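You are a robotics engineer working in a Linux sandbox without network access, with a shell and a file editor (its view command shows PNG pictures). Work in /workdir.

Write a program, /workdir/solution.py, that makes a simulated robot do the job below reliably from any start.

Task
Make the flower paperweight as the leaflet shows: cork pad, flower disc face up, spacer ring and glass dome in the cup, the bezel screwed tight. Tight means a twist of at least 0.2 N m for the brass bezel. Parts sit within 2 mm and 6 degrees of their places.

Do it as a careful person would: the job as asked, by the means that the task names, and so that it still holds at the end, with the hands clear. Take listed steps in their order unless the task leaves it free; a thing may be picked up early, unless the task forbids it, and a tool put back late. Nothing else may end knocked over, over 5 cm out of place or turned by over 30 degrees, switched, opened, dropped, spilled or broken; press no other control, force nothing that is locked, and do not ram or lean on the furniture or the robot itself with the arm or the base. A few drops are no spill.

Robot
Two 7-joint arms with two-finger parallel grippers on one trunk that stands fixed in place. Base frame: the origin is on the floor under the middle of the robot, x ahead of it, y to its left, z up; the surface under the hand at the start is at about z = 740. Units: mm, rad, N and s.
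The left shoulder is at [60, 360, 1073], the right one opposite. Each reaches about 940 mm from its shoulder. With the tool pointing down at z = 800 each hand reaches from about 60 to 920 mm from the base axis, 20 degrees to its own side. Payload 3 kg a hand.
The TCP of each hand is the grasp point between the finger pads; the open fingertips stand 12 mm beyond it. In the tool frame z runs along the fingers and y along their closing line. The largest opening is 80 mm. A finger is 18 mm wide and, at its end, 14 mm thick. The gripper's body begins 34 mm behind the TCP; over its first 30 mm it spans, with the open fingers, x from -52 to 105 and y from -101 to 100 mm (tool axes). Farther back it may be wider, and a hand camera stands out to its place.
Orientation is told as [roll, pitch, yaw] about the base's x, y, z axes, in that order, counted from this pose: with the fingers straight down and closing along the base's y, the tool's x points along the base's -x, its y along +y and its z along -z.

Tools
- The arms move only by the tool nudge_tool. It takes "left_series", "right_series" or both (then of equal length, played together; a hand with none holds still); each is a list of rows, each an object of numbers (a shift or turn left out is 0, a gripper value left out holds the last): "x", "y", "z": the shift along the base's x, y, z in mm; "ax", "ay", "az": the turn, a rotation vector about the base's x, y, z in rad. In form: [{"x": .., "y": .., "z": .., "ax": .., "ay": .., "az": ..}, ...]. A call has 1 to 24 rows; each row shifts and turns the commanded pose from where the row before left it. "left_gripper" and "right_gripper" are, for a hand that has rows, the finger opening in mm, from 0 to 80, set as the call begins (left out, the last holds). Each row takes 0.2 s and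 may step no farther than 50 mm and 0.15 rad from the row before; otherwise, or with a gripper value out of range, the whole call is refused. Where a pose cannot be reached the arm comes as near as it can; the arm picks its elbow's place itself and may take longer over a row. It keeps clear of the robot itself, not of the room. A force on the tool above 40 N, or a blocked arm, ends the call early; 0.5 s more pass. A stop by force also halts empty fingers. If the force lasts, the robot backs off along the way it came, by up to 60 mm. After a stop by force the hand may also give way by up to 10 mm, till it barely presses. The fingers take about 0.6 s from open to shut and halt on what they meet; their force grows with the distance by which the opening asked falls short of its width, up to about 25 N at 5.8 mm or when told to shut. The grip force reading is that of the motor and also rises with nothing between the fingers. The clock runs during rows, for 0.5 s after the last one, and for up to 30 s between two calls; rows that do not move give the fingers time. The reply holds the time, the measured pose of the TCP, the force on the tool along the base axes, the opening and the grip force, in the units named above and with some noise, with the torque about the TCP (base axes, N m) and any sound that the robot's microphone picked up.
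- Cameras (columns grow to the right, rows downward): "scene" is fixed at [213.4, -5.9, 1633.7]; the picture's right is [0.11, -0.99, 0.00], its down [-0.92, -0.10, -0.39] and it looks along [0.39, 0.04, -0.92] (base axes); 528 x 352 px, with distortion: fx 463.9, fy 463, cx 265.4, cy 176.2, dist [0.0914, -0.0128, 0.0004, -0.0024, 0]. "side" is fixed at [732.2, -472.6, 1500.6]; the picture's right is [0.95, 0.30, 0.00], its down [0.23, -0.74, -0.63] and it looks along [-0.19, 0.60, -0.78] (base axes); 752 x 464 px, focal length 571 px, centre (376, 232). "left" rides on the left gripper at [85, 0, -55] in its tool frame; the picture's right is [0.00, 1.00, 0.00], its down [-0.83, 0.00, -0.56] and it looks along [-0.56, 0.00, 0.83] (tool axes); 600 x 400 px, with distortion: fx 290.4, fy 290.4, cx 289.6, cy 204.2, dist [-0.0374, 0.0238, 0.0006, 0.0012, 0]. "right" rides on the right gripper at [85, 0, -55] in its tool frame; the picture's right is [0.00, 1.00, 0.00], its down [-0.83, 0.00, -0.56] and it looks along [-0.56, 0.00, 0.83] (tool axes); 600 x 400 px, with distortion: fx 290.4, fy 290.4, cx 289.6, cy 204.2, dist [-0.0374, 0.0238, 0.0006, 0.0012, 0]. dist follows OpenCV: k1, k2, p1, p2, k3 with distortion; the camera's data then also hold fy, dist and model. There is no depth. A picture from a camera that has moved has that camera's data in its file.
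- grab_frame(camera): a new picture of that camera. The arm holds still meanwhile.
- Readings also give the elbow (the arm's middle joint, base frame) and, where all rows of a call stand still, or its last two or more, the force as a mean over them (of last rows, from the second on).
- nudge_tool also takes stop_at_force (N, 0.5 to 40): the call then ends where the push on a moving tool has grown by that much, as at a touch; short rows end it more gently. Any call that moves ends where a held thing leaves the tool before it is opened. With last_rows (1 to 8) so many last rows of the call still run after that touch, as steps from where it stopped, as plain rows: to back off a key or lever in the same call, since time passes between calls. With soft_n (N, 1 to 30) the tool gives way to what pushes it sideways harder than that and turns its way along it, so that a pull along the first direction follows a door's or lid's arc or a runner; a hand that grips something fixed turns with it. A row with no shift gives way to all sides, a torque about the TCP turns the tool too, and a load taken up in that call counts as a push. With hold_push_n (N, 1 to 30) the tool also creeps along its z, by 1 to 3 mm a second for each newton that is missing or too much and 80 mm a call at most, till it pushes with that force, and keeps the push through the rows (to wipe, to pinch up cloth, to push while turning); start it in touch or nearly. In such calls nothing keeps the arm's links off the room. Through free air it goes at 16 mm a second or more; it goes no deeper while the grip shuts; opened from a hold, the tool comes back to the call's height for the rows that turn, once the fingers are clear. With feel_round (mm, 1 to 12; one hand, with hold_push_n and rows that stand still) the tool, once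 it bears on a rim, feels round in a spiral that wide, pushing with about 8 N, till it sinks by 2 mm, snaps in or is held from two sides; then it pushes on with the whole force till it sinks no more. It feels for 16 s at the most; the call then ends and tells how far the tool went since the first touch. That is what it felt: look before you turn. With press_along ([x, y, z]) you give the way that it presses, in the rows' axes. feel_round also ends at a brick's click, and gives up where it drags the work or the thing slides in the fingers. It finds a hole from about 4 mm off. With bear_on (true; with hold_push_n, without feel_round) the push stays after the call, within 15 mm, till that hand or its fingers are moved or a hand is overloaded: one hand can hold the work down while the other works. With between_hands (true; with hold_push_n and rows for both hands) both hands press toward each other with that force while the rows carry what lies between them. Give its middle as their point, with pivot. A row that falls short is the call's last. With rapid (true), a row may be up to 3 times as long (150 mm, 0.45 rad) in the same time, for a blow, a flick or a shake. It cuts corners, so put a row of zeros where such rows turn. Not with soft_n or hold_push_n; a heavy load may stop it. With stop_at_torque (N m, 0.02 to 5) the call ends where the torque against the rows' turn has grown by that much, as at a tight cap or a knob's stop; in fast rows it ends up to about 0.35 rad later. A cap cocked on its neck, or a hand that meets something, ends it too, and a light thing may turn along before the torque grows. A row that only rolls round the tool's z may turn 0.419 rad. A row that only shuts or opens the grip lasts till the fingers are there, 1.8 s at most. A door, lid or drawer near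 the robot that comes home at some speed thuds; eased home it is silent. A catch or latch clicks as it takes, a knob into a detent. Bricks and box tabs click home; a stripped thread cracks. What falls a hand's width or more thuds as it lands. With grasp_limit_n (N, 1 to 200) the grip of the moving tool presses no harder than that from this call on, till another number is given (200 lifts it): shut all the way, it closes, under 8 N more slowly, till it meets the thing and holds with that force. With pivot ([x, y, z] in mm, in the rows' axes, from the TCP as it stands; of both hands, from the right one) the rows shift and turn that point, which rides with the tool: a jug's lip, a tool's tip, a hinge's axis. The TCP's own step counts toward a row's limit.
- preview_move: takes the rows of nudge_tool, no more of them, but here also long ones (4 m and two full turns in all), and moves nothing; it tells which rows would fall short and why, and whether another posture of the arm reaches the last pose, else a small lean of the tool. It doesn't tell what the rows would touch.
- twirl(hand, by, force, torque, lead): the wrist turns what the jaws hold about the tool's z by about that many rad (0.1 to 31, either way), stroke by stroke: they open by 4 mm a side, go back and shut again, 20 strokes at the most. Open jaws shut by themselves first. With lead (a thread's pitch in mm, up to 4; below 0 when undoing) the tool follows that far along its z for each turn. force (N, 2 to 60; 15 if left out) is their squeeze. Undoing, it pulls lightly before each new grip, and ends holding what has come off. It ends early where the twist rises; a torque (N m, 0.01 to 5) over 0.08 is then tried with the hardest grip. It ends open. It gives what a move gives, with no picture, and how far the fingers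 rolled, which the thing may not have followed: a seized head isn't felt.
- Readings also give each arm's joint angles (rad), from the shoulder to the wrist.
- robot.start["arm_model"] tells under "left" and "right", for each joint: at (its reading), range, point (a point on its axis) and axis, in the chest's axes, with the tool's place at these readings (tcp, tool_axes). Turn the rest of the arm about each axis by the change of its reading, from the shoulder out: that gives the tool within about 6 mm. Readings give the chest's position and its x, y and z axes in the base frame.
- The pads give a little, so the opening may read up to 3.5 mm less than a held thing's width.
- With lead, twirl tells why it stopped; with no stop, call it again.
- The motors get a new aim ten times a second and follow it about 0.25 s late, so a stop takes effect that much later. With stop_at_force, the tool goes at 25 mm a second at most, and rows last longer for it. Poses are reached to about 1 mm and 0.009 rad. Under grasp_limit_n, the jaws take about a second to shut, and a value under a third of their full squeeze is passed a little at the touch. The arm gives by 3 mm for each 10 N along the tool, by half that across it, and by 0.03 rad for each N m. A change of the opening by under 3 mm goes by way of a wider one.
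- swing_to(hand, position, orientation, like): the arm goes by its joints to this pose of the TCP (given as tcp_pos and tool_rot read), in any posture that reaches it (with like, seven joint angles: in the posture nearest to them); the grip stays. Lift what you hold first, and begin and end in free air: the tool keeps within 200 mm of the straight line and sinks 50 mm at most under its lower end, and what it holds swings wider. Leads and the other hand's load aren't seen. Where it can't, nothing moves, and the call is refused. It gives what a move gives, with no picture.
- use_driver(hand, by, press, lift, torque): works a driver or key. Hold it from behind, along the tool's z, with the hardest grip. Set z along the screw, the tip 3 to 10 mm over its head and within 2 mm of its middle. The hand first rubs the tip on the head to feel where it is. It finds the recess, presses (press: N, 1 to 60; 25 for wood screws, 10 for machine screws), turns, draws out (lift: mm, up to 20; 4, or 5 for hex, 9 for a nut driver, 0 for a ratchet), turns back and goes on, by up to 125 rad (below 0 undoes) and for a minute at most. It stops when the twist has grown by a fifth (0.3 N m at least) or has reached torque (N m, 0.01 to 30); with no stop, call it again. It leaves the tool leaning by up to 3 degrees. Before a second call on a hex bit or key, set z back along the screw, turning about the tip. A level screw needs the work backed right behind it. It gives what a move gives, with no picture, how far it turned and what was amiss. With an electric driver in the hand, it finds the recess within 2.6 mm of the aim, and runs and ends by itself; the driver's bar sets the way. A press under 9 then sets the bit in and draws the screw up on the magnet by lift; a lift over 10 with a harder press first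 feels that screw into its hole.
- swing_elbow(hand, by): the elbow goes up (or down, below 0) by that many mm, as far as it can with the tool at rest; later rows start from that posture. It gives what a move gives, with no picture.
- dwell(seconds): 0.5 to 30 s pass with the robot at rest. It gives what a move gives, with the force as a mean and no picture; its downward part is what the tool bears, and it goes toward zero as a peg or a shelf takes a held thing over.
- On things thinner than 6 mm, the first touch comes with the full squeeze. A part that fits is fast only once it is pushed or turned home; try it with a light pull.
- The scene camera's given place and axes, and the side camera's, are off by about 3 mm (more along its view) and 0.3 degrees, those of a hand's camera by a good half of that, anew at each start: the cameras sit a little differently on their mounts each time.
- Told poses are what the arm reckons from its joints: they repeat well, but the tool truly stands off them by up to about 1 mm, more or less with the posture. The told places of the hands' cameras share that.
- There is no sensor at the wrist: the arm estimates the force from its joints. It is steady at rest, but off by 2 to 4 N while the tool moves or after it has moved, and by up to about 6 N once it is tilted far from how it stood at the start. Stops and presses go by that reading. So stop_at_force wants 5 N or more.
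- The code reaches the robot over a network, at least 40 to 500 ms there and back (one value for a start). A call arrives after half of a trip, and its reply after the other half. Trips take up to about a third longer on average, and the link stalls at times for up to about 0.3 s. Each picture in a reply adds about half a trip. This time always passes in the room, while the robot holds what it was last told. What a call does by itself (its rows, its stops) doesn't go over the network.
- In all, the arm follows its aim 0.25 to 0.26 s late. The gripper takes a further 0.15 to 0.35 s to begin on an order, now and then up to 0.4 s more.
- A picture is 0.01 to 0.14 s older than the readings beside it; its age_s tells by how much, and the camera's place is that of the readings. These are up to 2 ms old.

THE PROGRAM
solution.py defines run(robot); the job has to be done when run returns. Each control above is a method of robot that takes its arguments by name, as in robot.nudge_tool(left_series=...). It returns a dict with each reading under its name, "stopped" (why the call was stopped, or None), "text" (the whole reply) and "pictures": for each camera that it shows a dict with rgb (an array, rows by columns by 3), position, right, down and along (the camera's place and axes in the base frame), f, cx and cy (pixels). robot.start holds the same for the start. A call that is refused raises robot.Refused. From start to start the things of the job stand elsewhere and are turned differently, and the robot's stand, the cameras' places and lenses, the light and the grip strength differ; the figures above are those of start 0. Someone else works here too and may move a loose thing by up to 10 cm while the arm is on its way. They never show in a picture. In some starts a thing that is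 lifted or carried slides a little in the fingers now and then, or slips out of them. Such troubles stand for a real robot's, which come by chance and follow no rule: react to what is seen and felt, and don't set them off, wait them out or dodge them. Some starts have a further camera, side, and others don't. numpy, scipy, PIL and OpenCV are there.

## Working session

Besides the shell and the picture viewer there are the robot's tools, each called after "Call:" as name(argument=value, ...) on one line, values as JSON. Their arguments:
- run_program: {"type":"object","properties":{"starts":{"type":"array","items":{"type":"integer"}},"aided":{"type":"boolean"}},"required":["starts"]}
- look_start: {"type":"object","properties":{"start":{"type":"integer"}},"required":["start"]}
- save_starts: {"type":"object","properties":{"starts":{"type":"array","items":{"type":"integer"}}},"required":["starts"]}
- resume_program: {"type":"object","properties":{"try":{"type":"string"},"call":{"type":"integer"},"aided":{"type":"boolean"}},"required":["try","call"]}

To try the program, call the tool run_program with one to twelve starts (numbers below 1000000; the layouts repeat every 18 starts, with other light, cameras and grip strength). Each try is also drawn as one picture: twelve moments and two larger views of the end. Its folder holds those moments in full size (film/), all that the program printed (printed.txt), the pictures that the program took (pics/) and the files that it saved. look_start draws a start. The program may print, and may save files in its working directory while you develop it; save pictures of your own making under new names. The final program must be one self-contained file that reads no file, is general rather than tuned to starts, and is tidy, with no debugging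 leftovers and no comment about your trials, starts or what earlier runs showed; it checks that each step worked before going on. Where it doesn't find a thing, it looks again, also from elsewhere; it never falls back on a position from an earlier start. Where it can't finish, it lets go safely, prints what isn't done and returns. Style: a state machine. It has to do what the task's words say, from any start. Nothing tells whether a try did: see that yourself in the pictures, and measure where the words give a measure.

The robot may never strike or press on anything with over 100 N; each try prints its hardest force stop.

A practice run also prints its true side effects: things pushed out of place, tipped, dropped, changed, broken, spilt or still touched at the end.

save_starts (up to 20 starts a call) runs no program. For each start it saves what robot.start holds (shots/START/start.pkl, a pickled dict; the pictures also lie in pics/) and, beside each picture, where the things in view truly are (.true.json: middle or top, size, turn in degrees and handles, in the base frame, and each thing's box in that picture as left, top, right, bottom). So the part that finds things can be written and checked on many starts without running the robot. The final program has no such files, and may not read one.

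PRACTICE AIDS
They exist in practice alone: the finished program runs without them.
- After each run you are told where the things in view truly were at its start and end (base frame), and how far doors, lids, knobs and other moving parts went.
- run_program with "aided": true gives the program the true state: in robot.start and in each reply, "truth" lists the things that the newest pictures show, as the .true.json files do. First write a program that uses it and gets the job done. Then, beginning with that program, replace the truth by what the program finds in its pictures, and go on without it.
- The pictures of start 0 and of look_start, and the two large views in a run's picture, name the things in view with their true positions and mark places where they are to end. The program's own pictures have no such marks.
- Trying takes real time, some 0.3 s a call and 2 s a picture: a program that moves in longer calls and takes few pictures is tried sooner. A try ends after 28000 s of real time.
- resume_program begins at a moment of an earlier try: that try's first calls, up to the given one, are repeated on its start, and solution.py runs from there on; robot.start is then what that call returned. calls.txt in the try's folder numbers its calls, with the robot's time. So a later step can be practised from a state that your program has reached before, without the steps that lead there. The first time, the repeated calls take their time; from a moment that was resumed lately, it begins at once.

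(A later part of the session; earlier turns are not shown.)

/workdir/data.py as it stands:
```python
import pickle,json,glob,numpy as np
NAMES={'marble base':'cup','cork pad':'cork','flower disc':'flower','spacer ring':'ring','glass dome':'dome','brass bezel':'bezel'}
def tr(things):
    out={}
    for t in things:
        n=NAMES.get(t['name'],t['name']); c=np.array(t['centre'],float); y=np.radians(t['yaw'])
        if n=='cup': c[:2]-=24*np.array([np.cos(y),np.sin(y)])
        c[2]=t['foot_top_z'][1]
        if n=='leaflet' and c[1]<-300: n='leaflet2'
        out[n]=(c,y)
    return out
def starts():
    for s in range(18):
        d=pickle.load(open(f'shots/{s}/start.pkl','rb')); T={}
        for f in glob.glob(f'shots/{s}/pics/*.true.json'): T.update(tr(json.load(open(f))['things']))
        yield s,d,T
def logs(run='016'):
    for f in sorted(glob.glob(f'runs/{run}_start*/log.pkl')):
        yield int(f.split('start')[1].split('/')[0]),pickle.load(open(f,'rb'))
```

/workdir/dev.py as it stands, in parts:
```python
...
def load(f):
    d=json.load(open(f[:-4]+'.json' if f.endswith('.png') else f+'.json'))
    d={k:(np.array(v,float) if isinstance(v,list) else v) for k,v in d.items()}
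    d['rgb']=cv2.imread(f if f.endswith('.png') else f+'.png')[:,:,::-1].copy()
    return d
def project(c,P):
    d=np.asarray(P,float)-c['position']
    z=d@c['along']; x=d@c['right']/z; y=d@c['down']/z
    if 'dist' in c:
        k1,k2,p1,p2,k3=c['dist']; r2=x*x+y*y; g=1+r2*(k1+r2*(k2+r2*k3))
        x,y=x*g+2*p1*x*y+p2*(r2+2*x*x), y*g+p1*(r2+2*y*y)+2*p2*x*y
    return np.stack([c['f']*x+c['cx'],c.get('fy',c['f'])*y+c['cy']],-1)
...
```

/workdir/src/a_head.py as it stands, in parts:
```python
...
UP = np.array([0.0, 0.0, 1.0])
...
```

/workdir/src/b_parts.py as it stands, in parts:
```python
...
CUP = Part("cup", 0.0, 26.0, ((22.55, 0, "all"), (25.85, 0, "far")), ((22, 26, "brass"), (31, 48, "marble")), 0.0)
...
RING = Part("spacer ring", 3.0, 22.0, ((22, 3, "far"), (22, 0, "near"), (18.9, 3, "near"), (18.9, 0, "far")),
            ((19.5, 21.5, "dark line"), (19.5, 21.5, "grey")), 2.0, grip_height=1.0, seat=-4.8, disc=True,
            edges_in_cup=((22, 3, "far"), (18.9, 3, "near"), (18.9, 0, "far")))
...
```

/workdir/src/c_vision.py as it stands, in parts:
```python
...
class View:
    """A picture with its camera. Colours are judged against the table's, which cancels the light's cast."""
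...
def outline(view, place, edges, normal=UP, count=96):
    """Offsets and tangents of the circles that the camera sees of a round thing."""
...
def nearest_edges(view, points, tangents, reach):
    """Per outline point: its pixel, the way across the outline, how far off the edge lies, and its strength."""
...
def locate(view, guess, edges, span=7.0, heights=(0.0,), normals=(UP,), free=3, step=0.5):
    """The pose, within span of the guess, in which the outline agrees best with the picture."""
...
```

```bash
cd /workdir && ls runs/ && grep -n "bezel" runs/018_start4/printed.txt | head -5; sed -n '/PICK brass/,$p' runs/018_start4/printed.txt | cut -c1-200 | head -120
```

```text
002_start0
003_start0
004_start0
005_start0
006_start0
007_start0
008_start0
009_start0
010_start0
011_start0
012_start0
013_start0
014_start0
015_start0
016_start1
016_start11
016_start12
016_start4
016_start7
016_start9
017_start0
018_start1
018_start10
018_start11
018_start14
018_start4
018_start6
7:   brass bezel [ 687. -216.  740.] 0.671
104:CHOOSE brass bezel right
105:PICK brass bezel right
106:   see brass bezel 0.99 [ 688.7 -215.2  740. ] 0.0
111:PLACE brass bezel right
PICK brass bezel right
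   see brass bezel 0.99 [ 688.7 -215.2  740. ] 0.0
   stance 0.22 0.1 3.7 555
   felt [ 688.57 -214.14  740.36] [-0.1 -0.7  3.2]
   settle 1 [-0.19 -0.22  0.1 ] [-0.004  0.001  0.006]
   grip 58.2
PLACE brass bezel right
   see brass bezel 1.0 [768.2   2.5 815.5] 0.0
   see cup 0.61 [768.2   1.3 775.4] 0.0
SURVEY brass bezel right
   see brass bezel 0.47 [ 550.4 -281.3  818. ] 0.0
   cup [766.   3. 775.] 0.023 leaflet 904.0
   cup [770.  -0. 775.] 0.044 leaflet 904.0
PLACE brass bezel right
   see brass bezel 0.24 [765.5  -1.8 818.7] 0.0
   see cup 0.54 [769.1   1.3 775.5] 0.0
SURVEY brass bezel right
   see brass bezel 0.51 [ 558.3 -277.9  814.7] 0.0
   cup [762.   7. 775.] 0.019 leaflet 904.0
   cup [770.  -2. 775.] 0.037 leaflet 904.0
PLACE brass bezel right
   see brass bezel 0.41 [766.   -1.5 817.8] 0.0
   see cup 0.47 [768.4   1.4 775.5] 0.0
SURVEY brass bezel right
   see brass bezel 0.53 [ 558.3 -278.1  814.4] 0.0
   cup [772.  -1. 775.] 0.03 leaflet 904.0
   cup [772.  -1. 775.] 0.046 leaflet 904.0
PLACE brass bezel right
Stopped in PLACE: the brass bezel is not in the fingers
RECOVER brass bezel right
CHECK brass bezel right
   see brass bezel 0.37 [ 7.676e+02 -1.000e-01  7.729e+02] 0.0
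   above seat -inf
   see brass bezel 0.43 [762.2  -1.7 772.1] 0.0
SURVEY brass bezel right
   cup [768.   3. 775.] 0.054 leaflet 902.0
   brass bezel [752.  50. 775.] 0.019
   cup [768.   1. 775.] 0.047 leaflet 902.0
   brass bezel [704.   7. 775.] 0.019
   cup [768.   1. 775.] 0.047 leaflet 902.0
   brass bezel [704.   7. 775.] 0.019
CHOOSE brass bezel right
PICK brass bezel right
   see brass bezel 0.28 [697.    3.4 777.5] 0.0
   see brass bezel 0.32 [701.2  -1.7 770.3] 0.0
SURVEY brass bezel right
   cup [764.  -0. 775.] 0.033 leaflet 902.0
   brass bezel [752.  50. 775.] 0.022
   cup [763.  -1. 775.] 0.028 leaflet 902.0
   cup [763.  -1. 775.] 0.028 leaflet 902.0
   brass bezel [752.  50. 775.] 0.02
CHOOSE brass bezel right
PICK brass bezel right
   see brass bezel 0.35 [741.6  41.3 773.5] 0.0
   see brass bezel 0.36 [740.3  50.3 774.1] 0.0
SURVEY brass bezel left
   cup [770.   1. 775.] 0.041 leaflet 902.0
   brass bezel [754.  50. 775.] 0.02
   cup [767.  -0. 775.] 0.039 leaflet 902.0
   brass bezel [725. -26. 752.] 0.017
   cup [767.  -0. 775.] 0.039 leaflet 902.0
   brass bezel [757.  47. 775.] 0.018
CHOOSE brass bezel left
PICK brass bezel left
   see brass bezel 0.25 [748.4  47.1 775.1] 0.0
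   see brass bezel 0.35 [749.2  36.8 772. ] 0.0
SURVEY brass bezel left
   cup [770.   1. 775.] 0.039 leaflet 902.0
   brass bezel [757.  52. 775.] 0.021
   cup [767.   0. 775.] 0.039 leaflet 902.0
   brass bezel [ 862. -492.  752.] 0.022
   cup [767.   0. 775.] 0.039 leaflet 902.0
   brass bezel [ 862. -492.  752.] 0.022
CHOOSE brass bezel left
PICK brass bezel left
   see brass bezel 0.23 [ 856.4 -497.1  754.7] 0.0
   see brass bezel 0.39 [ 851.4 -489.8  757. ] 0.0
Not finished, as the step SURVEY keeps failing: the brass bezel is not in place, the bezel is not tight.
```

```bash
cd /workdir && cat runs/018_start14/printed.txt | cut -c1-200 | tail -70; ls runs/018_start14/pics | grep png | tr '\n' ' '; cat dev.py lib.py crop.py
```

```text
CHECK cork pad right
   see cup 0.99 [ 823.5 -141.1  775.4] 0.0
   felt [ 822.66 -140.81  768.29] [-1.4 -0.3  2.8]
   above seat -0.26
CHOOSE flower disc right
PICK flower disc right
   see flower disc 0.92 [698.   48.2 753.1] 0.0
   stance 0.31 0.1 3.8 662
   felt [697.69  48.76 740.36] [-2.5  1.2  4.6]
   settle 0 [-0.43  0.47 -0.1 ] [ 0.    -0.001 -0.002]
   grip 43.0
PLACE flower disc right
   see flower disc 0.88 [ 823.8 -141.3  817.6] 0.0
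   see cup 1.0 [ 823.3 -140.7  775.8] 0.0
   offset [-0.26  1.08 -0.24] base -61.8 leaf -63.7
   settle 0 [0.16 0.29 0.04] [-0.002 -0.002 -0.005]
   felt [ 823.37 -138.69  775.46] [-2.1 -0.1  2.5]
   above expected -0.36
CHECK flower disc right
   see cup 0.99 [ 823.  -140.8  775.6] 0.0
   felt [ 823.28 -140.21  770.66] [-1.2 -0.2  0.5]
   above seat -0.16
   leaf off 0.7
CHOOSE spacer ring right
PICK spacer ring right
   see spacer ring 0.93 [839.6  91.2 754.3] 0.0
   stance 0.22 0.34 17.6 696
   felt [838.21  92.18 740.28] [0.2 0.5 1.6]
   settle 1 [-0.13  0.49 -0.09] [ 0.002 -0.001 -0.004]
   grip 42.6
PLACE spacer ring left
SET_ASIDE spacer ring left
   see spacer ring 0.95 [759.9 -72.  819.1] 0.0
   felt [758.76 -69.5  740.17] [ 2.5 -0.3  2.3]
CHOOSE spacer ring left
PICK spacer ring left
   see spacer ring 0.95 [762.2 -72.3 740.3] 0.0
   stance 0.31 0.1 3.6 666
   felt [761.73 -71.46 740.46] [-2.2  0.9  3.2]
   settle 2 [-0.13  0.08 -0.1 ] [-0.003  0.003 -0.004]
   grip 42.8
PLACE spacer ring right
   see spacer ring 0.98 [ 824.2 -139.8  816.4] 0.0
   see cup 1.0 [ 823.1 -140.9  775.6] 0.0
   offset [-1.28  0.45  1.48] base -61.5 leaf -109.2
   settle 3 [ 0.05  0.24 -0.21] [-0.001  0.004 -0.003]
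   felt [ 821.93 -140.46  775.46] [-0.1  0.3  4.9]
   above expected -0.13
CHECK spacer ring right
   see cup 1.0 [ 823.4 -140.6  775.1] 0.0
   see spacer ring 0.6 [ 821.1 -141.3  774.8] 0.0
   above seat -inf
   see spacer ring 0.61 [ 823.4 -140.4  770.8] 0.0
SURVEY spacer ring right
   cup [ 823. -142.  775.] 0.076 leaflet 904.0
   spacer ring [ 836. -140.  760.] 0.057
   glass dome [ 711. -251.  740.] 0.278
   brass bezel [ 641. -127.  740.] 0.778
CHECK spacer ring right
   see cup 1.0 [ 823.5 -140.6  775.4] 0.0
   see spacer ring 0.59 [ 821.  -141.3  775.3] 0.0
   above seat -inf
   see spacer ring 0.56 [ 823.4 -140.5  771.1] 0.0
SURVEY spacer ring right
   cup [ 823. -141.  775.] 0.074 leaflet 904.0
   spacer ring [ 822. -141.  775.] 0.069
   glass dome [ 711. -251.  740.] 0.273
   brass bezel [ 641. -127.  740.] 0.771
CHECK spacer ring right
Not finished, as no hand reaches the cup: the spacer ring is not in place, the glass dome is not in place, the brass bezel is not in place, the bezel is not tight.
000_left.png 000_right.png 000_scene.png 000_side.png 002_right.png 004_left.png 007_left.png 009_right.png 013_right.png 015_right.png 019_right.png 022_left.png 024_left.png 026_right.png 030_right.png 033_right.png 042_left.png 045_left.png 047_left.png 050_left.png 054_right.png 065_right.png 075_right.png 083_right.png 094_right.png 102_right.png 111_left.png 123_left.png 131_right.png 144_right.png 155_right.png 158_right.png 160_left.png 162_left.png 164_right.png 168_right.png 171_right.png 173_left.png 175_left.png 177_right.png import numpy as np,cv2,json
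def load(f):
    d=json.load(open(f[:-4]+'.json' if f.endswith('.png') else f+'.json'))
    d={k:(np.array(v,float) if isinstance(v,list) else v) for k,v in d.items()}
    d['rgb']=cv2.imread(f if f.endswith('.png') else f+'.png')[:,:,::-1].copy()
    return d
def project(c,P):
    d=np.asarray(P,float)-c['position']
    z=d@c['along']; x=d@c['right']/z; y=d@c['down']/z
    if 'dist' in c:
        k1,k2,p1,p2,k3=c['dist']; r2=x*x+y*y; g=1+r2*(k1+r2*(k2+r2*k3))
        x,y=x*g+2*p1*x*y+p2*(r2+2*x*x), y*g+p1*(r2+2*y*y)+2*p2*x*y
    return np.stack([c['f']*x+c['cx'],c.get('fy',c['f'])*y+c['cy']],-1)
def ortho(c,ctr,z,half,res):
    n=int(2*half/res); a=(np.arange(n)-n/2+.5)*res
    X,Y=np.meshgrid(ctr[0]-a,ctr[1]-a,indexing='ij')
    uv=project(c,np.stack([X,Y,np.full_like(X,z)],-1)).astype(np.float32)
    return cv2.remap(c['rgb'],uv[...,0],uv[...,1],cv2.INTER_CUBIC)
def grid(im,res,step=5):
    im=im.copy(); n=im.shape[0]
    for k in range(-20,21):
        p=int(n/2+k*step/res)
        if 0<=p<n:
            cv2.line(im,(p,n//2-5),(p,n//2+5),(255,0,0),1);cv2.line(im,(n//2-5,p),(n//2+5,p),(255,0,0),1)
    return im
def save(f,im): cv2.imwrite(f,np.ascontiguousarray(im[:,:,::-1]))
exec(''.join(open(f'src/{n}.py').read() for n in('a_head','b_parts','c_vision')))
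from data import *
import time
PARTS={'cup':CUP,'cork':CORK,'flower':FLOWER,'ring':RING,'dome':DOME,'bezel':BEZEL}
np.set_printoptions(precision=2,suppress=True,linewidth=200)
def fing(tip,rot,w):
    R=rot@np.diag([-1,1,-1.])
    return [tip+np.array([(x*(10+2*k),s*(w/2+y*(17+16*k)),-46*k) for x in(-1,1) for y in(0,1) for k in(0,1)])@R.T for s in(-1,1)]
def mk(pic,f):
    v=View(pic)
    for c in f: v.hide(c)
    return v
def lv(l): return mk(l['pic'],fing(l['tip'],l['rot'],l['width']))
def sv(d,h):
    R=Rot.from_euler('xyz',d[h+'_tool_rot']); return mk(d['pictures'][h],fing(np.array(d[h+'_tcp_pos'])-12*UP,R.as_matrix(),80))
def foot(T,n): return T[n][0]-PARTS[n].height*UP
import sys,cv2,numpy as np
# crop.py out cols files... : centre crop near fingertips, turned upright
out,cols=sys.argv[1],int(sys.argv[2]); ims=[]
for f in sys.argv[3:]:
    i=cv2.imread(f)[::-1,::-1][30:250,170:450]
    i=cv2.resize(i,None,fx=1.4,fy=1.4,interpolation=cv2.INTER_CUBIC)
    cv2.putText(i,f.split('/')[-1][:-4],(5,15),0,.5,(0,0,255),1); ims.append(i)
while len(ims)%cols: ims.append(ims[0]*0)
cv2.imwrite(out,np.vstack([np.hstack(ims[k:k+cols]) for k in range(0,len(ims),cols)]))
```

```bash
cd /workdir && ls runs/018_start4/pics | grep png | tr '\n' ' '; sed -n '100,260p' runs/018_start4/calls.txt | cut -c1-160 | sed -n '45,100p'
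```

```text
000_left.png 000_right.png 000_scene.png 000_side.png 002_left.png 004_right.png 006_left.png 009_right.png 013_right.png 016_right.png 025_left.png 028_left.png 035_left.png 047_left.png 056_left.png 064_left.png 076_left.png 080_left.png 088_left.png 096_left.png 109_left.png 117_left.png 142_left.png 146_right.png 157_right.png 169_right.png 176_right.png 187_right.png 190_right.png 193_left.png 195_left.png 197_left.png 201_right.png 205_right.png 207_left.png 209_left.png 211_left.png 215_right.png 219_right.png 221_left.png 223_left.png 225_left.png 233_right.png 235_right.png 237_left.png 239_left.png 241_right.png 243_left.png 245_right.png 248_left.png 250_right.png 253_right.png 255_right.png 258_right.png 261_left.png 263_left.png 265_right.png 267_left.png 269_right.png 271_left.png 273_right.png 277_left.png 279_left.png 282_left.png 284_right.png 286_left.png 288_right.png 290_left.png 292_right.png 295_left.png 297_right.png 300_left.png 302_left.png 305_left.png 307_right.png 309_left.png 312_right.png 314_left.png 316_right.png 318_left.png 320_right.png 324_right.png 326_right.png 144 265.2 s grab_frame
145 266.4 s nudge_tool
146 269.9 s nudge_tool
147 271.7 s nudge_tool
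148 273.5 s nudge_tool
149 275.2 s nudge_tool
150 276.9 s nudge_tool
151 278.3 s nudge_tool
152 280.6 s nudge_tool
153 281.6 s nudge_tool
154 281.6 s grab_frame
155 284.9 s nudge_tool
156 285.9 s nudge_tool
157 285.9 s grab_frame
158 288.8 s nudge_tool
159 288.9 s grab_frame
160 290.5 s nudge_tool
161 290.6 s grab_frame
162 293.2 s nudge_tool
163 293.3 s grab_frame
164 296.4 s nudge_tool
165 299.3 s nudge_tool
166 300.3 s nudge_tool
167 300.4 s grab_frame
168 303.5 s nudge_tool
169 304.5 s nudge_tool
170 304.6 s grab_frame
171 307.4 s nudge_tool
172 307.5 s grab_frame
173 309.1 s nudge_tool
174 309.2 s grab_frame
175 311.9 s nudge_tool
176 312.0 s grab_frame
177 314.9 s nudge_tool
178 317.9 s nudge_tool
179 318.9 s nudge_tool
180 318.9 s grab_frame
181 322.1 s nudge_tool
182 323.0 s nudge_tool
183 323.1 s grab_frame
184 325.8 s nudge_tool
185 325.8 s grab_frame
186 327.4 s nudge_tool
187 327.5 s grab_frame
188 330.1 s nudge_tool
189 330.1 s grab_frame
190 333.2 s nudge_tool
191 336.3 s nudge_tool
192 337.3 s nudge_tool
193 338.5 s nudge_tool
194 339.8 s nudge_tool
195 341.2 s nudge_tool
196 341.3 s grab_frame
197 344.7 s nudge_tool
198 344.7 s grab_frame
199 347.4 s nudge_tool
```

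```bash
cd /workdir && cd runs/018_start4/pics && python ../../../crop.py /tmp/a.png 3 176_right.png 187_right.png 190_right.png 201_right.png 205_right.png 215_right.png 219_right.png 233_right.png 235_right.png; cd ../../018_start14/pics;  python ../../../crop.py /tmp/b.png 2 144_right.png 155_right.png 168_right.png 131_right.png
```

```text
(no output)
```

View /tmp/a.png

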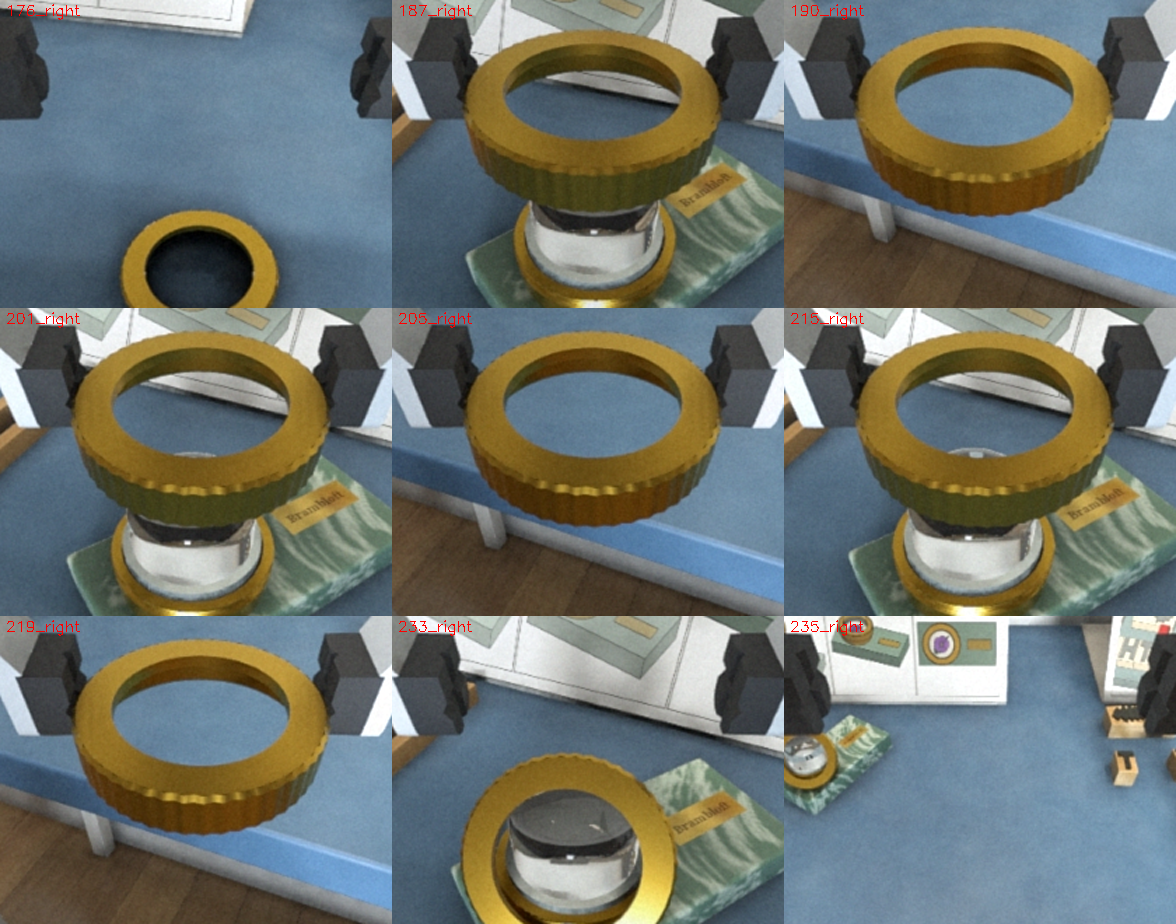

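View /tmp/b.png

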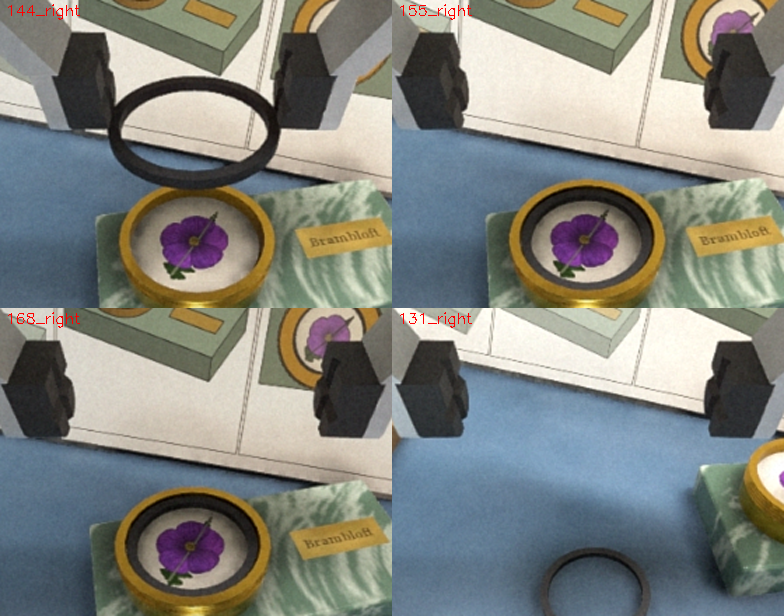

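```bash
cd /workdir && for r in 017_start0 018_start1 018_start6 018_start10 018_start11; do echo == $r; grep -E "lid|Stopped|withst" runs/$r/printed.txt | cut -c1-170; done; ls runs/018_start1; ls -la --time-style=full-iso runs/018_start*/printed.txt runs/017_start0/printed.txt solution.py
```

```text
== 017_start0
Stopped in PLACE: stopped in row 4 (right hand): the held thing left the tool; the commanded pose is now the measured one
   lid 9.58 twists [-0.04 -0.04 -0.01] [-1.5 -0.4 16. ] base -133.5
   lid 9.19 twists [ 0.05  0.06 -0.07] [-4.   0.8 13.2] base -133.5
   lid 9.1 twists [-0.08  0.11 -0.06] [-0.8 -2.9 14.5] base -133.7
   lid 9.47 twists [-0.03  0.12 -0.01] [-1.  -1.2 15.2] base -133.5
   lid 8.97 twists [-0.11  0.11  0.04] [-2.2  0.1 14.5] base -133.8
   lid 8.85 twists [0.04 0.08 0.11] [-0.2 -0.3 14.9] base -133.5
   lid 8.55 twists [ 0.01  0.07 -0.02 -0.04  0.09  0.08  0.09  0.04] [-0.9 -0.7 34.5] base -133.5
   lid 8.46 twists [-0.17 -0.08 -0.17] [-4.8 -1.7 31.2] base -133.2
   lid 8.64 twists [-0.2  -0.12  0.01] [-5.5 -1.  29.9] base -133.0
   lid 8.95 twists [-0.1  -0.   -0.03] [-3.7  0.2 30.1] base -133.2
   lid 9.26 twists [0.06 0.08 0.21] [-0.8 -1.5 13.8] base -133.7
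   lid 9.88 twists [-0.01  0.    0.16] [-2.2 -1.9 12.8] base -134.2
   lid 9.29 twists [ 0.08 -0.04  0.22] [-1.  -4.4 16.3] base -134.2
   lid 9.3 twists [0.09 0.06 0.02] [-1.8 -0.9 13.2] base -134.2
   lid 8.69 twists [0.01 0.09 0.07] [ 5.8 -3.  16.7] base -134.2
   lid 8.7 twists [0.07 0.13 0.37] [ 6.6 -5.6 15.7] base -134.2
   lid 8.79 twists [0.23 0.11 0.25] [ 8.9 -4.9 15.3] base -134.5
   lid 8.78 twists [0.14 0.35 0.13] [ 4.5 -2.4 16.3] base -134.8
   lid 8.6 twists [0.12 0.08 0.04] [ 1.6 -3.2 16.2] base -135.5
   lid 8.78 twists [0.28 0.35 0.39 0.17 0.31 0.46 0.46 0.31] [12.6 -8.2 32.8] base -135.0
   lid 8.68 twists [-0.05 -0.15 -0.07] [-4.3  0.4 31.1] base -133.3
   lid 9.29 twists [-0.09 -0.07 -0.09] [-4.1 -1.2 30. ] base -133.5
   lid 9.5 twists [-0.16 -0.02  0.04] [-4.4  0.8 29.8] base -133.5
   lid 9.8 twists [0.03 0.11 0.07] [-3.4 -2.1 15.9] base -136.0
   lid 9.62 twists [0.11 0.07 0.06] [-3.9 -1.2 16.1] base -136.0
   lid 9.23 twists [0.01 0.01 0.07] [ 3.2 -3.7 14.8] base -136.0
   lid 9.02 twists [0.05 0.25 0.16] [ 6.9 -1.8 12.9] base -136.0
   lid 9.03 twists [0.07 0.21 0.24] [ 2.4 -8.  14.2] base -135.8
   lid 9.03 twists [0.17 0.31 0.19] [ 5.2 -5.4 13.3] base -136.2
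   lid 9.02 twists [0.21 0.27 0.27] [-1.  -1.3 15.1] base -136.5
   lid 9.02 twists [0.3  0.41 0.3  0.41 0.57 0.28 0.41 0.38] [ 3.5 -5.3 32.4] base -136.8
== 018_start1
   lid 8.41 twists [-0.02 -0.15] [-4.5 -5.1 15.6] base 175.2
   lid 7.81 twists [-0.01 -0.02] [-1.3 -1.4 15.4] base 174.7
   lid 7.71 twists [-0.04 -0.09] [ 1.8 -3.5 12.3] base 175.0
   lid 7.41 twists [-0.04 -0.12] [-2.2 -3.  14.2] base 175.8
   lid 7.21 twists [-0.06 -0.11] [-2.3 -2.1 14.4] base 176.0
   lid 6.71 twists [-0.07 -0.08] [-1.5 -1.7 12.2] base 176.0
   lid 6.31 twists [-0.02 -0.07] [-1.1 -3.4 13.1] base 175.8
   lid 5.81 twists [-0.02 -0.04 -0.02  0.01  0.02 -0.05 -0.07 -0.02] [-1.9 -1.7 31.7] base 175.5
   lid 5.51 twists [-0.03  0.1   0.16  0.27  0.33  0.16  0.19  0.2 ] [ 1.7 -2.7 34.1] base 176.2
   lid 5.41 twists [0.27 0.27 0.16 0.25 0.22 0.25 0.19 0.18] [ 0.2 -3.7 32.7] base 176.2
   lid 5.41 twists [0.19 0.26 0.07 0.19 0.2  0.22 0.14 0.21] [ 2.  -2.5 32.6] base 175.5
Stopped in TIGHTEN: stopped in row 3 (right hand): the force on the tool passed its limit at 40 N (the readings are from after the stop); the commanded pose is now the me
   lid 5.51 twists [-0.09 -0.06] [ 3.2 -2.  13.2] base 174.5
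   lid 5.41 twists [0.26 0.32 0.26 0.29 0.29 0.3  0.29 0.26] [ 1.9 -2.3 31.3] base 175.2
The bezel is down on its seat and withstands a twist of 0.28 N m.
== 018_start6
   lid 9.28 twists [-0.05  0.05] [-4.2 -0.3 15.1] base 53.5
   lid 8.98 twists [-0.04 -0.11] [-2.6 -2.6 13.7] base 53.2
   lid 8.68 twists [-0.01 -0.13] [-2.5 -0.4 15.7] base 53.2
   lid 8.28 twists [ 0.01 -0.09] [-2.  -3.4 13.9] base 53.2
   lid 8.08 twists [-0.07 -0.17] [-3.6 -0.6 17. ] base 53.2
   lid 7.48 twists [-0.1 -0.1] [-4.8 -1.1 14.5] base 53.5
   lid 7.38 twists [-0.06  0.02] [-5.5 -0.7 16.5] base 53.2
   lid 7.08 twists [-0.16 -0.1 ] [-5.3 -1.8 14.9] base 53.5
   lid 6.68 twists [0.08 0.1 ] [-2.6 -5.  13.6] base 53.5
   lid 6.18 twists [0.05 0.11] [-1.9 -8.  12.7] base 53.5
   lid 6.28 twists [0.2  0.34 0.24 0.2  0.21 0.1  0.27 0.26] [  2.2 -10.6  31.7] base 53.2
   lid 6.38 twists [0.27 0.12 0.24 0.16 0.31 0.34 0.34 0.19] [ 1.6 -8.8 30.6] base 52.7
   lid 6.38 twists [0.33 0.17 0.21 0.33 0.26 0.31 0.36 0.22] [ 1.8 -9.7 31.2] base 52.2
The bezel is down on its seat and withstands a twist of 0.27 N m.
== 018_start10
   lid 9.02 twists [-0.05  0.02] [-1.5  0.7 13. ] base -92.2
   lid 8.73 twists [0.08 0.  ] [-2.5 -3.3 14. ] base -93.2
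   lid 8.21 twists [0.05 0.04] [-3.  -0.4 14.1] base -93.5
   lid 8.13 twists [-0.01  0.1 ] [-5.3  0.  14.7] base -93.2
   lid 7.52 twists [-0.07 -0.01] [-7.9  0.  16.4] base -93.5
   lid 7.22 twists [ 0.04 -0.08] [-5.2 -0.2 14. ] base -93.5
   lid 6.81 twists [-0.06  0.04] [-3.6 -2.1 13.5] base -93.5
   lid 6.82 twists [-0.13  0.07] [-1.9 -0.7 13.9] base -93.5
   lid 6.12 twists [0.09 0.18] [ 0.4 -5.4 11.8] base -93.5
   lid 5.92 twists [0.2  0.19 0.25 0.33 0.37 0.28 0.31 0.39] [ 3.3 -9.2 30.9] base -93.8
The bezel is down on its seat and withstands a twist of 0.29 N m.
== 018_start11
Stopped in PICK: the brass bezel is not in the fingers
   lid 10.37 twists [0.02 0.01] [ 2.2 -2.6  9.9] base -144.2
   lid 9.77 twists [0.06 0.03] [ 1.6 -5.1 11.6] base -144.5
   lid 9.17 twists [-0.09 -0.04] [ 2.1 -2.1 12. ] base -144.5
   lid 9.17 twists [-0.11  0.04] [ 0.1 -2.2 13.5] base -144.5
   lid 8.67 twists [0.04 0.03] [-1.8 -1.7 12. ] base -144.5
   lid 8.47 twists [0.08 0.05] [ 1.7 -2.4  8.8] base -144.5
   lid 7.97 twists [-0.09  0.07] [ 0.5 -2.  15.6] base -144.5
   lid 7.47 twists [ 0.04 -0.08] [ 0.9 -2.8 14.2] base -144.2
   lid 7.17 twists [-0.02  0.12] [ 2.9 -5.7 13. ] base -144.5
   lid 7.27 twists [0.02 0.16] [-1.4 -2.3  9.9] base -144.5
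   lid 7.07 twists [0.19 0.06] [ 1.7 -3.  11.4] base -144.8
   lid 7.07 twists [0.03 0.1 ] [ 1.2 -4.8 11.5] base -145.0
   lid 7.07 twists [0.29 0.37 0.24 0.2  0.39 0.17 0.3  0.45] [-13.8  -1.8  32. ] base -145.0
The bezel is down on its seat and withstands a twist of 0.30 N m.
calls.txt
film
film.png
pics
printed.txt
solution.py
-rw-r--r-- 1 agent agent 14727 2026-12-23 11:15:08.949580985 +0000 runs/017_start0/printed.txt
-rw-r--r-- 1 agent agent  7031 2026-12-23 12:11:43.880517135 +0000 runs/018_start1/printed.txt
-rw-r--r-- 1 agent agent  6202 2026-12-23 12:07:08.405789501 +0000 runs/018_start10/printed.txt
-rw-r--r-- 1 agent agent  6808 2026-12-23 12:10:21.032356953 +0000 runs/018_start11/printed.txt
-rw-r--r-- 1 agent agent  4476 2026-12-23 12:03:49.190874648 +0000 runs/018_start14/printed.txt
-rw-r--r-- 1 agent agent  7114 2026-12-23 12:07:48.899136220 +0000 runs/018_start4/printed.txt
-rw-r--r-- 1 agent agent  6237 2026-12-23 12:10:03.463768180 +0000 runs/018_start6/printed.txt
-rw-r--r-- 1 agent agent 59842 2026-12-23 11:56:51.516570867 +0000 solution.py
```

```bash
cd /workdir && sed -n '/PICK brass/,/SCREW/p' runs/018_start11/printed.txt | cut -c1-200; grep -h "see cup" runs/018_start{1,6,10,11}/printed.txt | awk '{print $3}' | tr '\n' ' '; cat data.py | head -50
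```

```text
PICK brass bezel right
   see brass bezel 0.97 [629.2  77.  740.5] 0.0
   stance 0.65 0.0 0.0 640
   felt [629.53  77.99 741.2 ] [-1.6 -1.8  1.5]
   settle 1 [ 0.17  0.3  -0.1 ] [ 0.006  0.004 -0.003]
   grip 0.0
Stopped in PICK: the brass bezel is not in the fingers
RECOVER brass bezel right
SURVEY brass bezel right
   cup [ 738. -103.  775.] 0.052 leaflet 854.0
   brass bezel [689.  65. 740.] 0.901
CHOOSE brass bezel right
PICK brass bezel right
   see brass bezel 1.0 [691.3  63.5 740.4] 0.0
   stance 0.61 0.0 0.4 682
   felt [691.87  63.98 741.1 ] [ 0.7 -1.4  1.8]
   settle 0 [ 0.56  0.46 -0.  ] [0.005 0.001 0.002]
   grip 57.7
PLACE brass bezel right
   see brass bezel 0.95 [ 737.8 -102.1  814.6] 0.0
   see cup 0.8 [ 737.1 -104.4  775.3] 0.0
   offset [0.87 0.45 2.16] base -144.0 leaf 170.5
   settle 1 [-0.19 -0.07  0.32] [ 0.005 -0.     0.003]
   felt [ 738.02 -104.06  775.2 ] [0.2 0.1 0.1]
   above expected 0.32
CHECK brass bezel right
   see brass bezel 0.88 [ 736.8 -104.   773.3] 0.0
   above seat 0.6
SCREW None right
0.92 1.0 1.0 0.97 0.92 0.98 0.92 0.95 0.95 0.99 1.0 0.8 0.74 0.83 0.88 0.86 0.91 0.88 0.9 0.9 0.9 0.9 0.88 0.9 0.9 0.85 0.9 1.0 0.99 0.97 1.0 0.9 1.0 0.96 0.99 0.9 1.0 0.79 0.63 0.89 0.9 0.87 0.88 0.9 0.88 0.86 0.88 0.88 0.85 0.83 0.81 0.79 1.0 1.0 1.0 0.99 0.96 0.99 1.0 1.0 1.0 0.99 1.0 0.79 0.87 0.89 0.88 0.87 0.79 0.76 0.59 0.8 0.88 0.85 0.97 1.0 1.0 1.0 0.97 0.99 1.0 1.0 0.99 0.99 0.84 0.8 0.82 0.84 0.87 0.88 0.83 0.84 0.82 0.82 0.84 0.86 0.86 0.9 0.84 import pickle,json,glob,numpy as np
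NAMES={'marble base':'cup','cork pad':'cork','flower disc':'flower','spacer ring':'ring','glass dome':'dome','brass bezel':'bezel'}
def tr(things):
    out={}
    for t in things:
        n=NAMES.get(t['name'],t['name']); c=np.array(t['centre'],float); y=np.radians(t['yaw'])
        if n=='cup': c[:2]-=24*np.array([np.cos(y),np.sin(y)])
        c[2]=t['foot_top_z'][1]
        if n=='leaflet' and c[1]<-300: n='leaflet2'
        out[n]=(c,y)
    return out
def starts():
    for s in range(18):
        d=pickle.load(open(f'shots/{s}/start.pkl','rb')); T={}
        for f in glob.glob(f'shots/{s}/pics/*.true.json'): T.update(tr(json.load(open(f))['things']))
        yield s,d,T
def logs(run='016'):
    for f in sorted(glob.glob(f'runs/{run}_start*/log.pkl')):
        yield int(f.split('start')[1].split('/')[0]),pickle.load(open(f,'rb'))
```

```bash
cd /workdir && cat > draw.py <<'E'
from lib import *
from dev import load
def overlay(view, fits, centre, half=60, zoom=5):
    c=view.project(centre); x0,y0=int(c[0]-half*1.4),int(c[1]-half)
    M=np.array([[zoom,0,-(x0-0.5)*zoom-0.5],[0,zoom,-(y0-0.5)*zoom-0.5]])
    im=cv2.warpAffine(np.clip(view.rgb,0,255).astype(np.uint8),M,(int(2.8*half*zoom),2*half*zoom),flags=cv2.INTER_CUBIC)
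    for place,edges,normal in fits:
        o,t=outline(view,place,edges,normal); uv,ac,off,s=nearest_edges(view,place+o,t,1.5)
        for p,f,k in zip(uv,off,s):
            q=M@np.r_[p,1]; cv2.circle(im,(int(q[0]),int(q[1])),2,(0,255,0) if k>0 and abs(f)<.7 else (255,0,0),-1)
    return im[::-1,::-1].copy()
def show(ims,cols,f='/tmp/a.png'):
    while len(ims)%cols: ims.append(ims[0]*0)
    cv2.imwrite(f,np.vstack([np.hstack(ims[k:k+cols]) for k in range(0,len(ims),cols)])[:,:,::-1])
E
cat > t10.py <<'E'
from draw import *
E=((22.55, 0, "near"), (22.55, 0, "sides"), (25.85, 0, "sides"), (25.6, 0, "near"))
ims=[]
for f,g in (('018_start4/pics/187_right',(768.2,1.3,775.4)),('018_start4/pics/176_right',None),('018_start4/pics/201_right',(768.2,1.3,775.4))):
    if g is None: continue
    v=View(load('runs/'+f+'.png')); g=np.array(g)
    p=locate(v,g,E,8,np.arange(-6,6.1,1.5)); print(p)
    ims.append(overlay(v,[(p.place,E,UP)],p.place,50,4))
v=View(load('runs/018_start14/pics/155_right.png')); g=np.array([823.4,-140.6,775.1])
c=locate(v,g,CUP.edges,8,np.arange(-6,6.1,1.5)); print(c)
ims.append(overlay(v,[(c.place-4.8*UP,RING.edges_in_cup,UP)],c.place,50,4))
v=View(load('runs/018_start14/pics/168_right.png')); g=np.array([823.4,-140.6,775.1])
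c=locate(v,g,CUP.edges,8,np.arange(-6,6.1,1.5)); print(c)
ims.append(overlay(v,[(c.place-4.8*UP,RING.edges_in_cup,UP)],c.place,50,4))
show(ims,2)
E
python t10.py
```

```text
Pose(place=array([767.7 ,   0.2 , 775.98]), normal=array([0., 0., 1.]), share=np.float64(0.6171875))
Pose(place=array([768.82,   0.21, 776.06]), normal=array([0., 0., 1.]), share=np.float64(0.53125))
Pose(place=array([ 823.94, -139.9 ,  771.51]), normal=array([0., 0., 1.]), share=np.float64(1.0))
Pose(place=array([ 824.05, -139.93,  771.79]), normal=array([0., 0., 1.]), share=np.float64(1.0))
```

View /tmp/a.png

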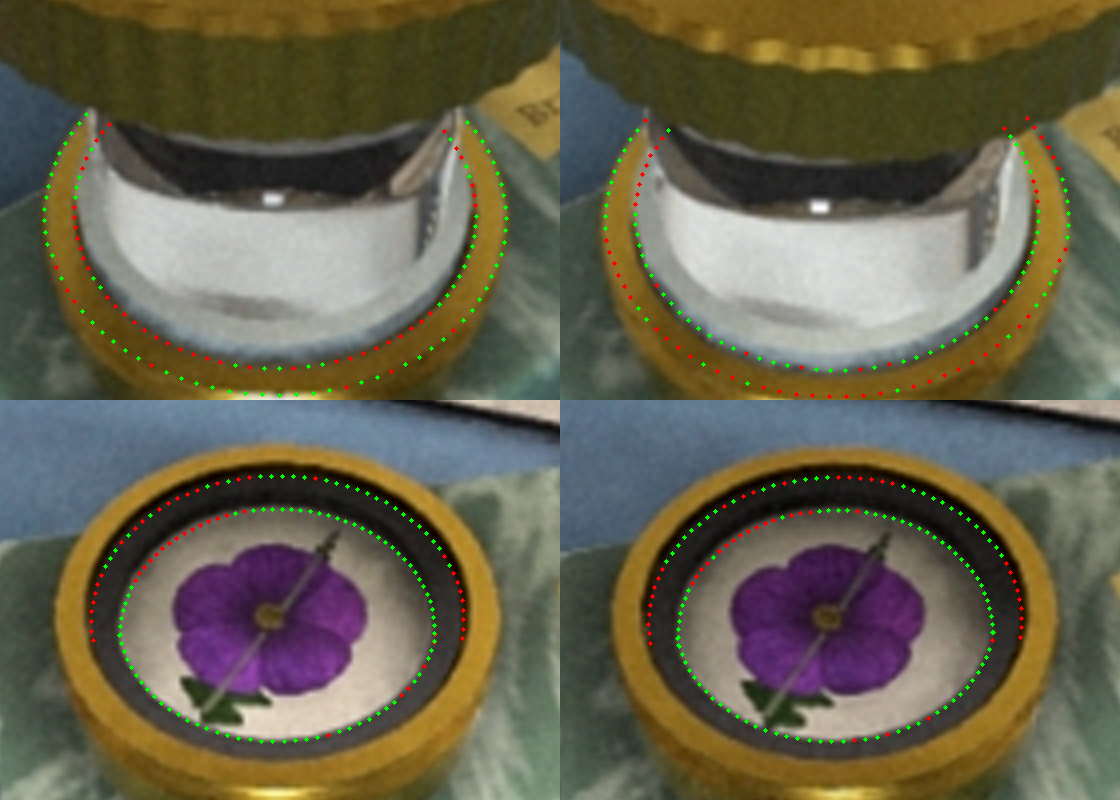

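```bash
cd /workdir && cat > t10.py <<'E'
from draw import *
E=((22.55, 0, "near"),  (25.85, 0, "sides"),(25.85, -15, "near"))
E2=((22.55, 0, "near"),  (25.85, 0, "sides"))
ims=[]
import re
for f,g in (('018_start4/pics/187_right',(768.2,1.3,775.4)),('018_start4/pics/201_right',(768.2,1.3,775.4)),('018_start4/pics/215_right',(768.2,1.3,775.4))):
    p=load('runs/'+f+'.png'); g=np.array(g)
    r=p['rgb'].astype(np.float32); y=np.clip((r[...,0]+r[...,1])/2-r[...,2],0,255)
    y2=np.clip(r[...,0]-r[...,2],0,255)
    for ch in (y,y2):
        q=dict(p); q['rgb']=np.dstack([ch]*3); v=View(q)
        ps=locate(v,g,E2,8,free=2); print(ps.place,ps.share)
        ims.append(overlay(v,[(ps.place,E,UP)],ps.place-5*UP,60,3))
show(ims,2)
E
python t10.py; df -h /workdir | tail -1
```

```text
[768.15   0.33 775.4 ] 1.0
[768.17   0.32 775.4 ] 1.0
[768.38   0.29 775.4 ] 0.9696969696969697
[768.38   0.31 775.4 ] 0.9696969696969697
[768.33   0.5  775.4 ] 0.9848484848484849
[768.35   0.51 775.4 ] 0.9696969696969697
/dev/vda        252G  1.9G   80G   3% /
```

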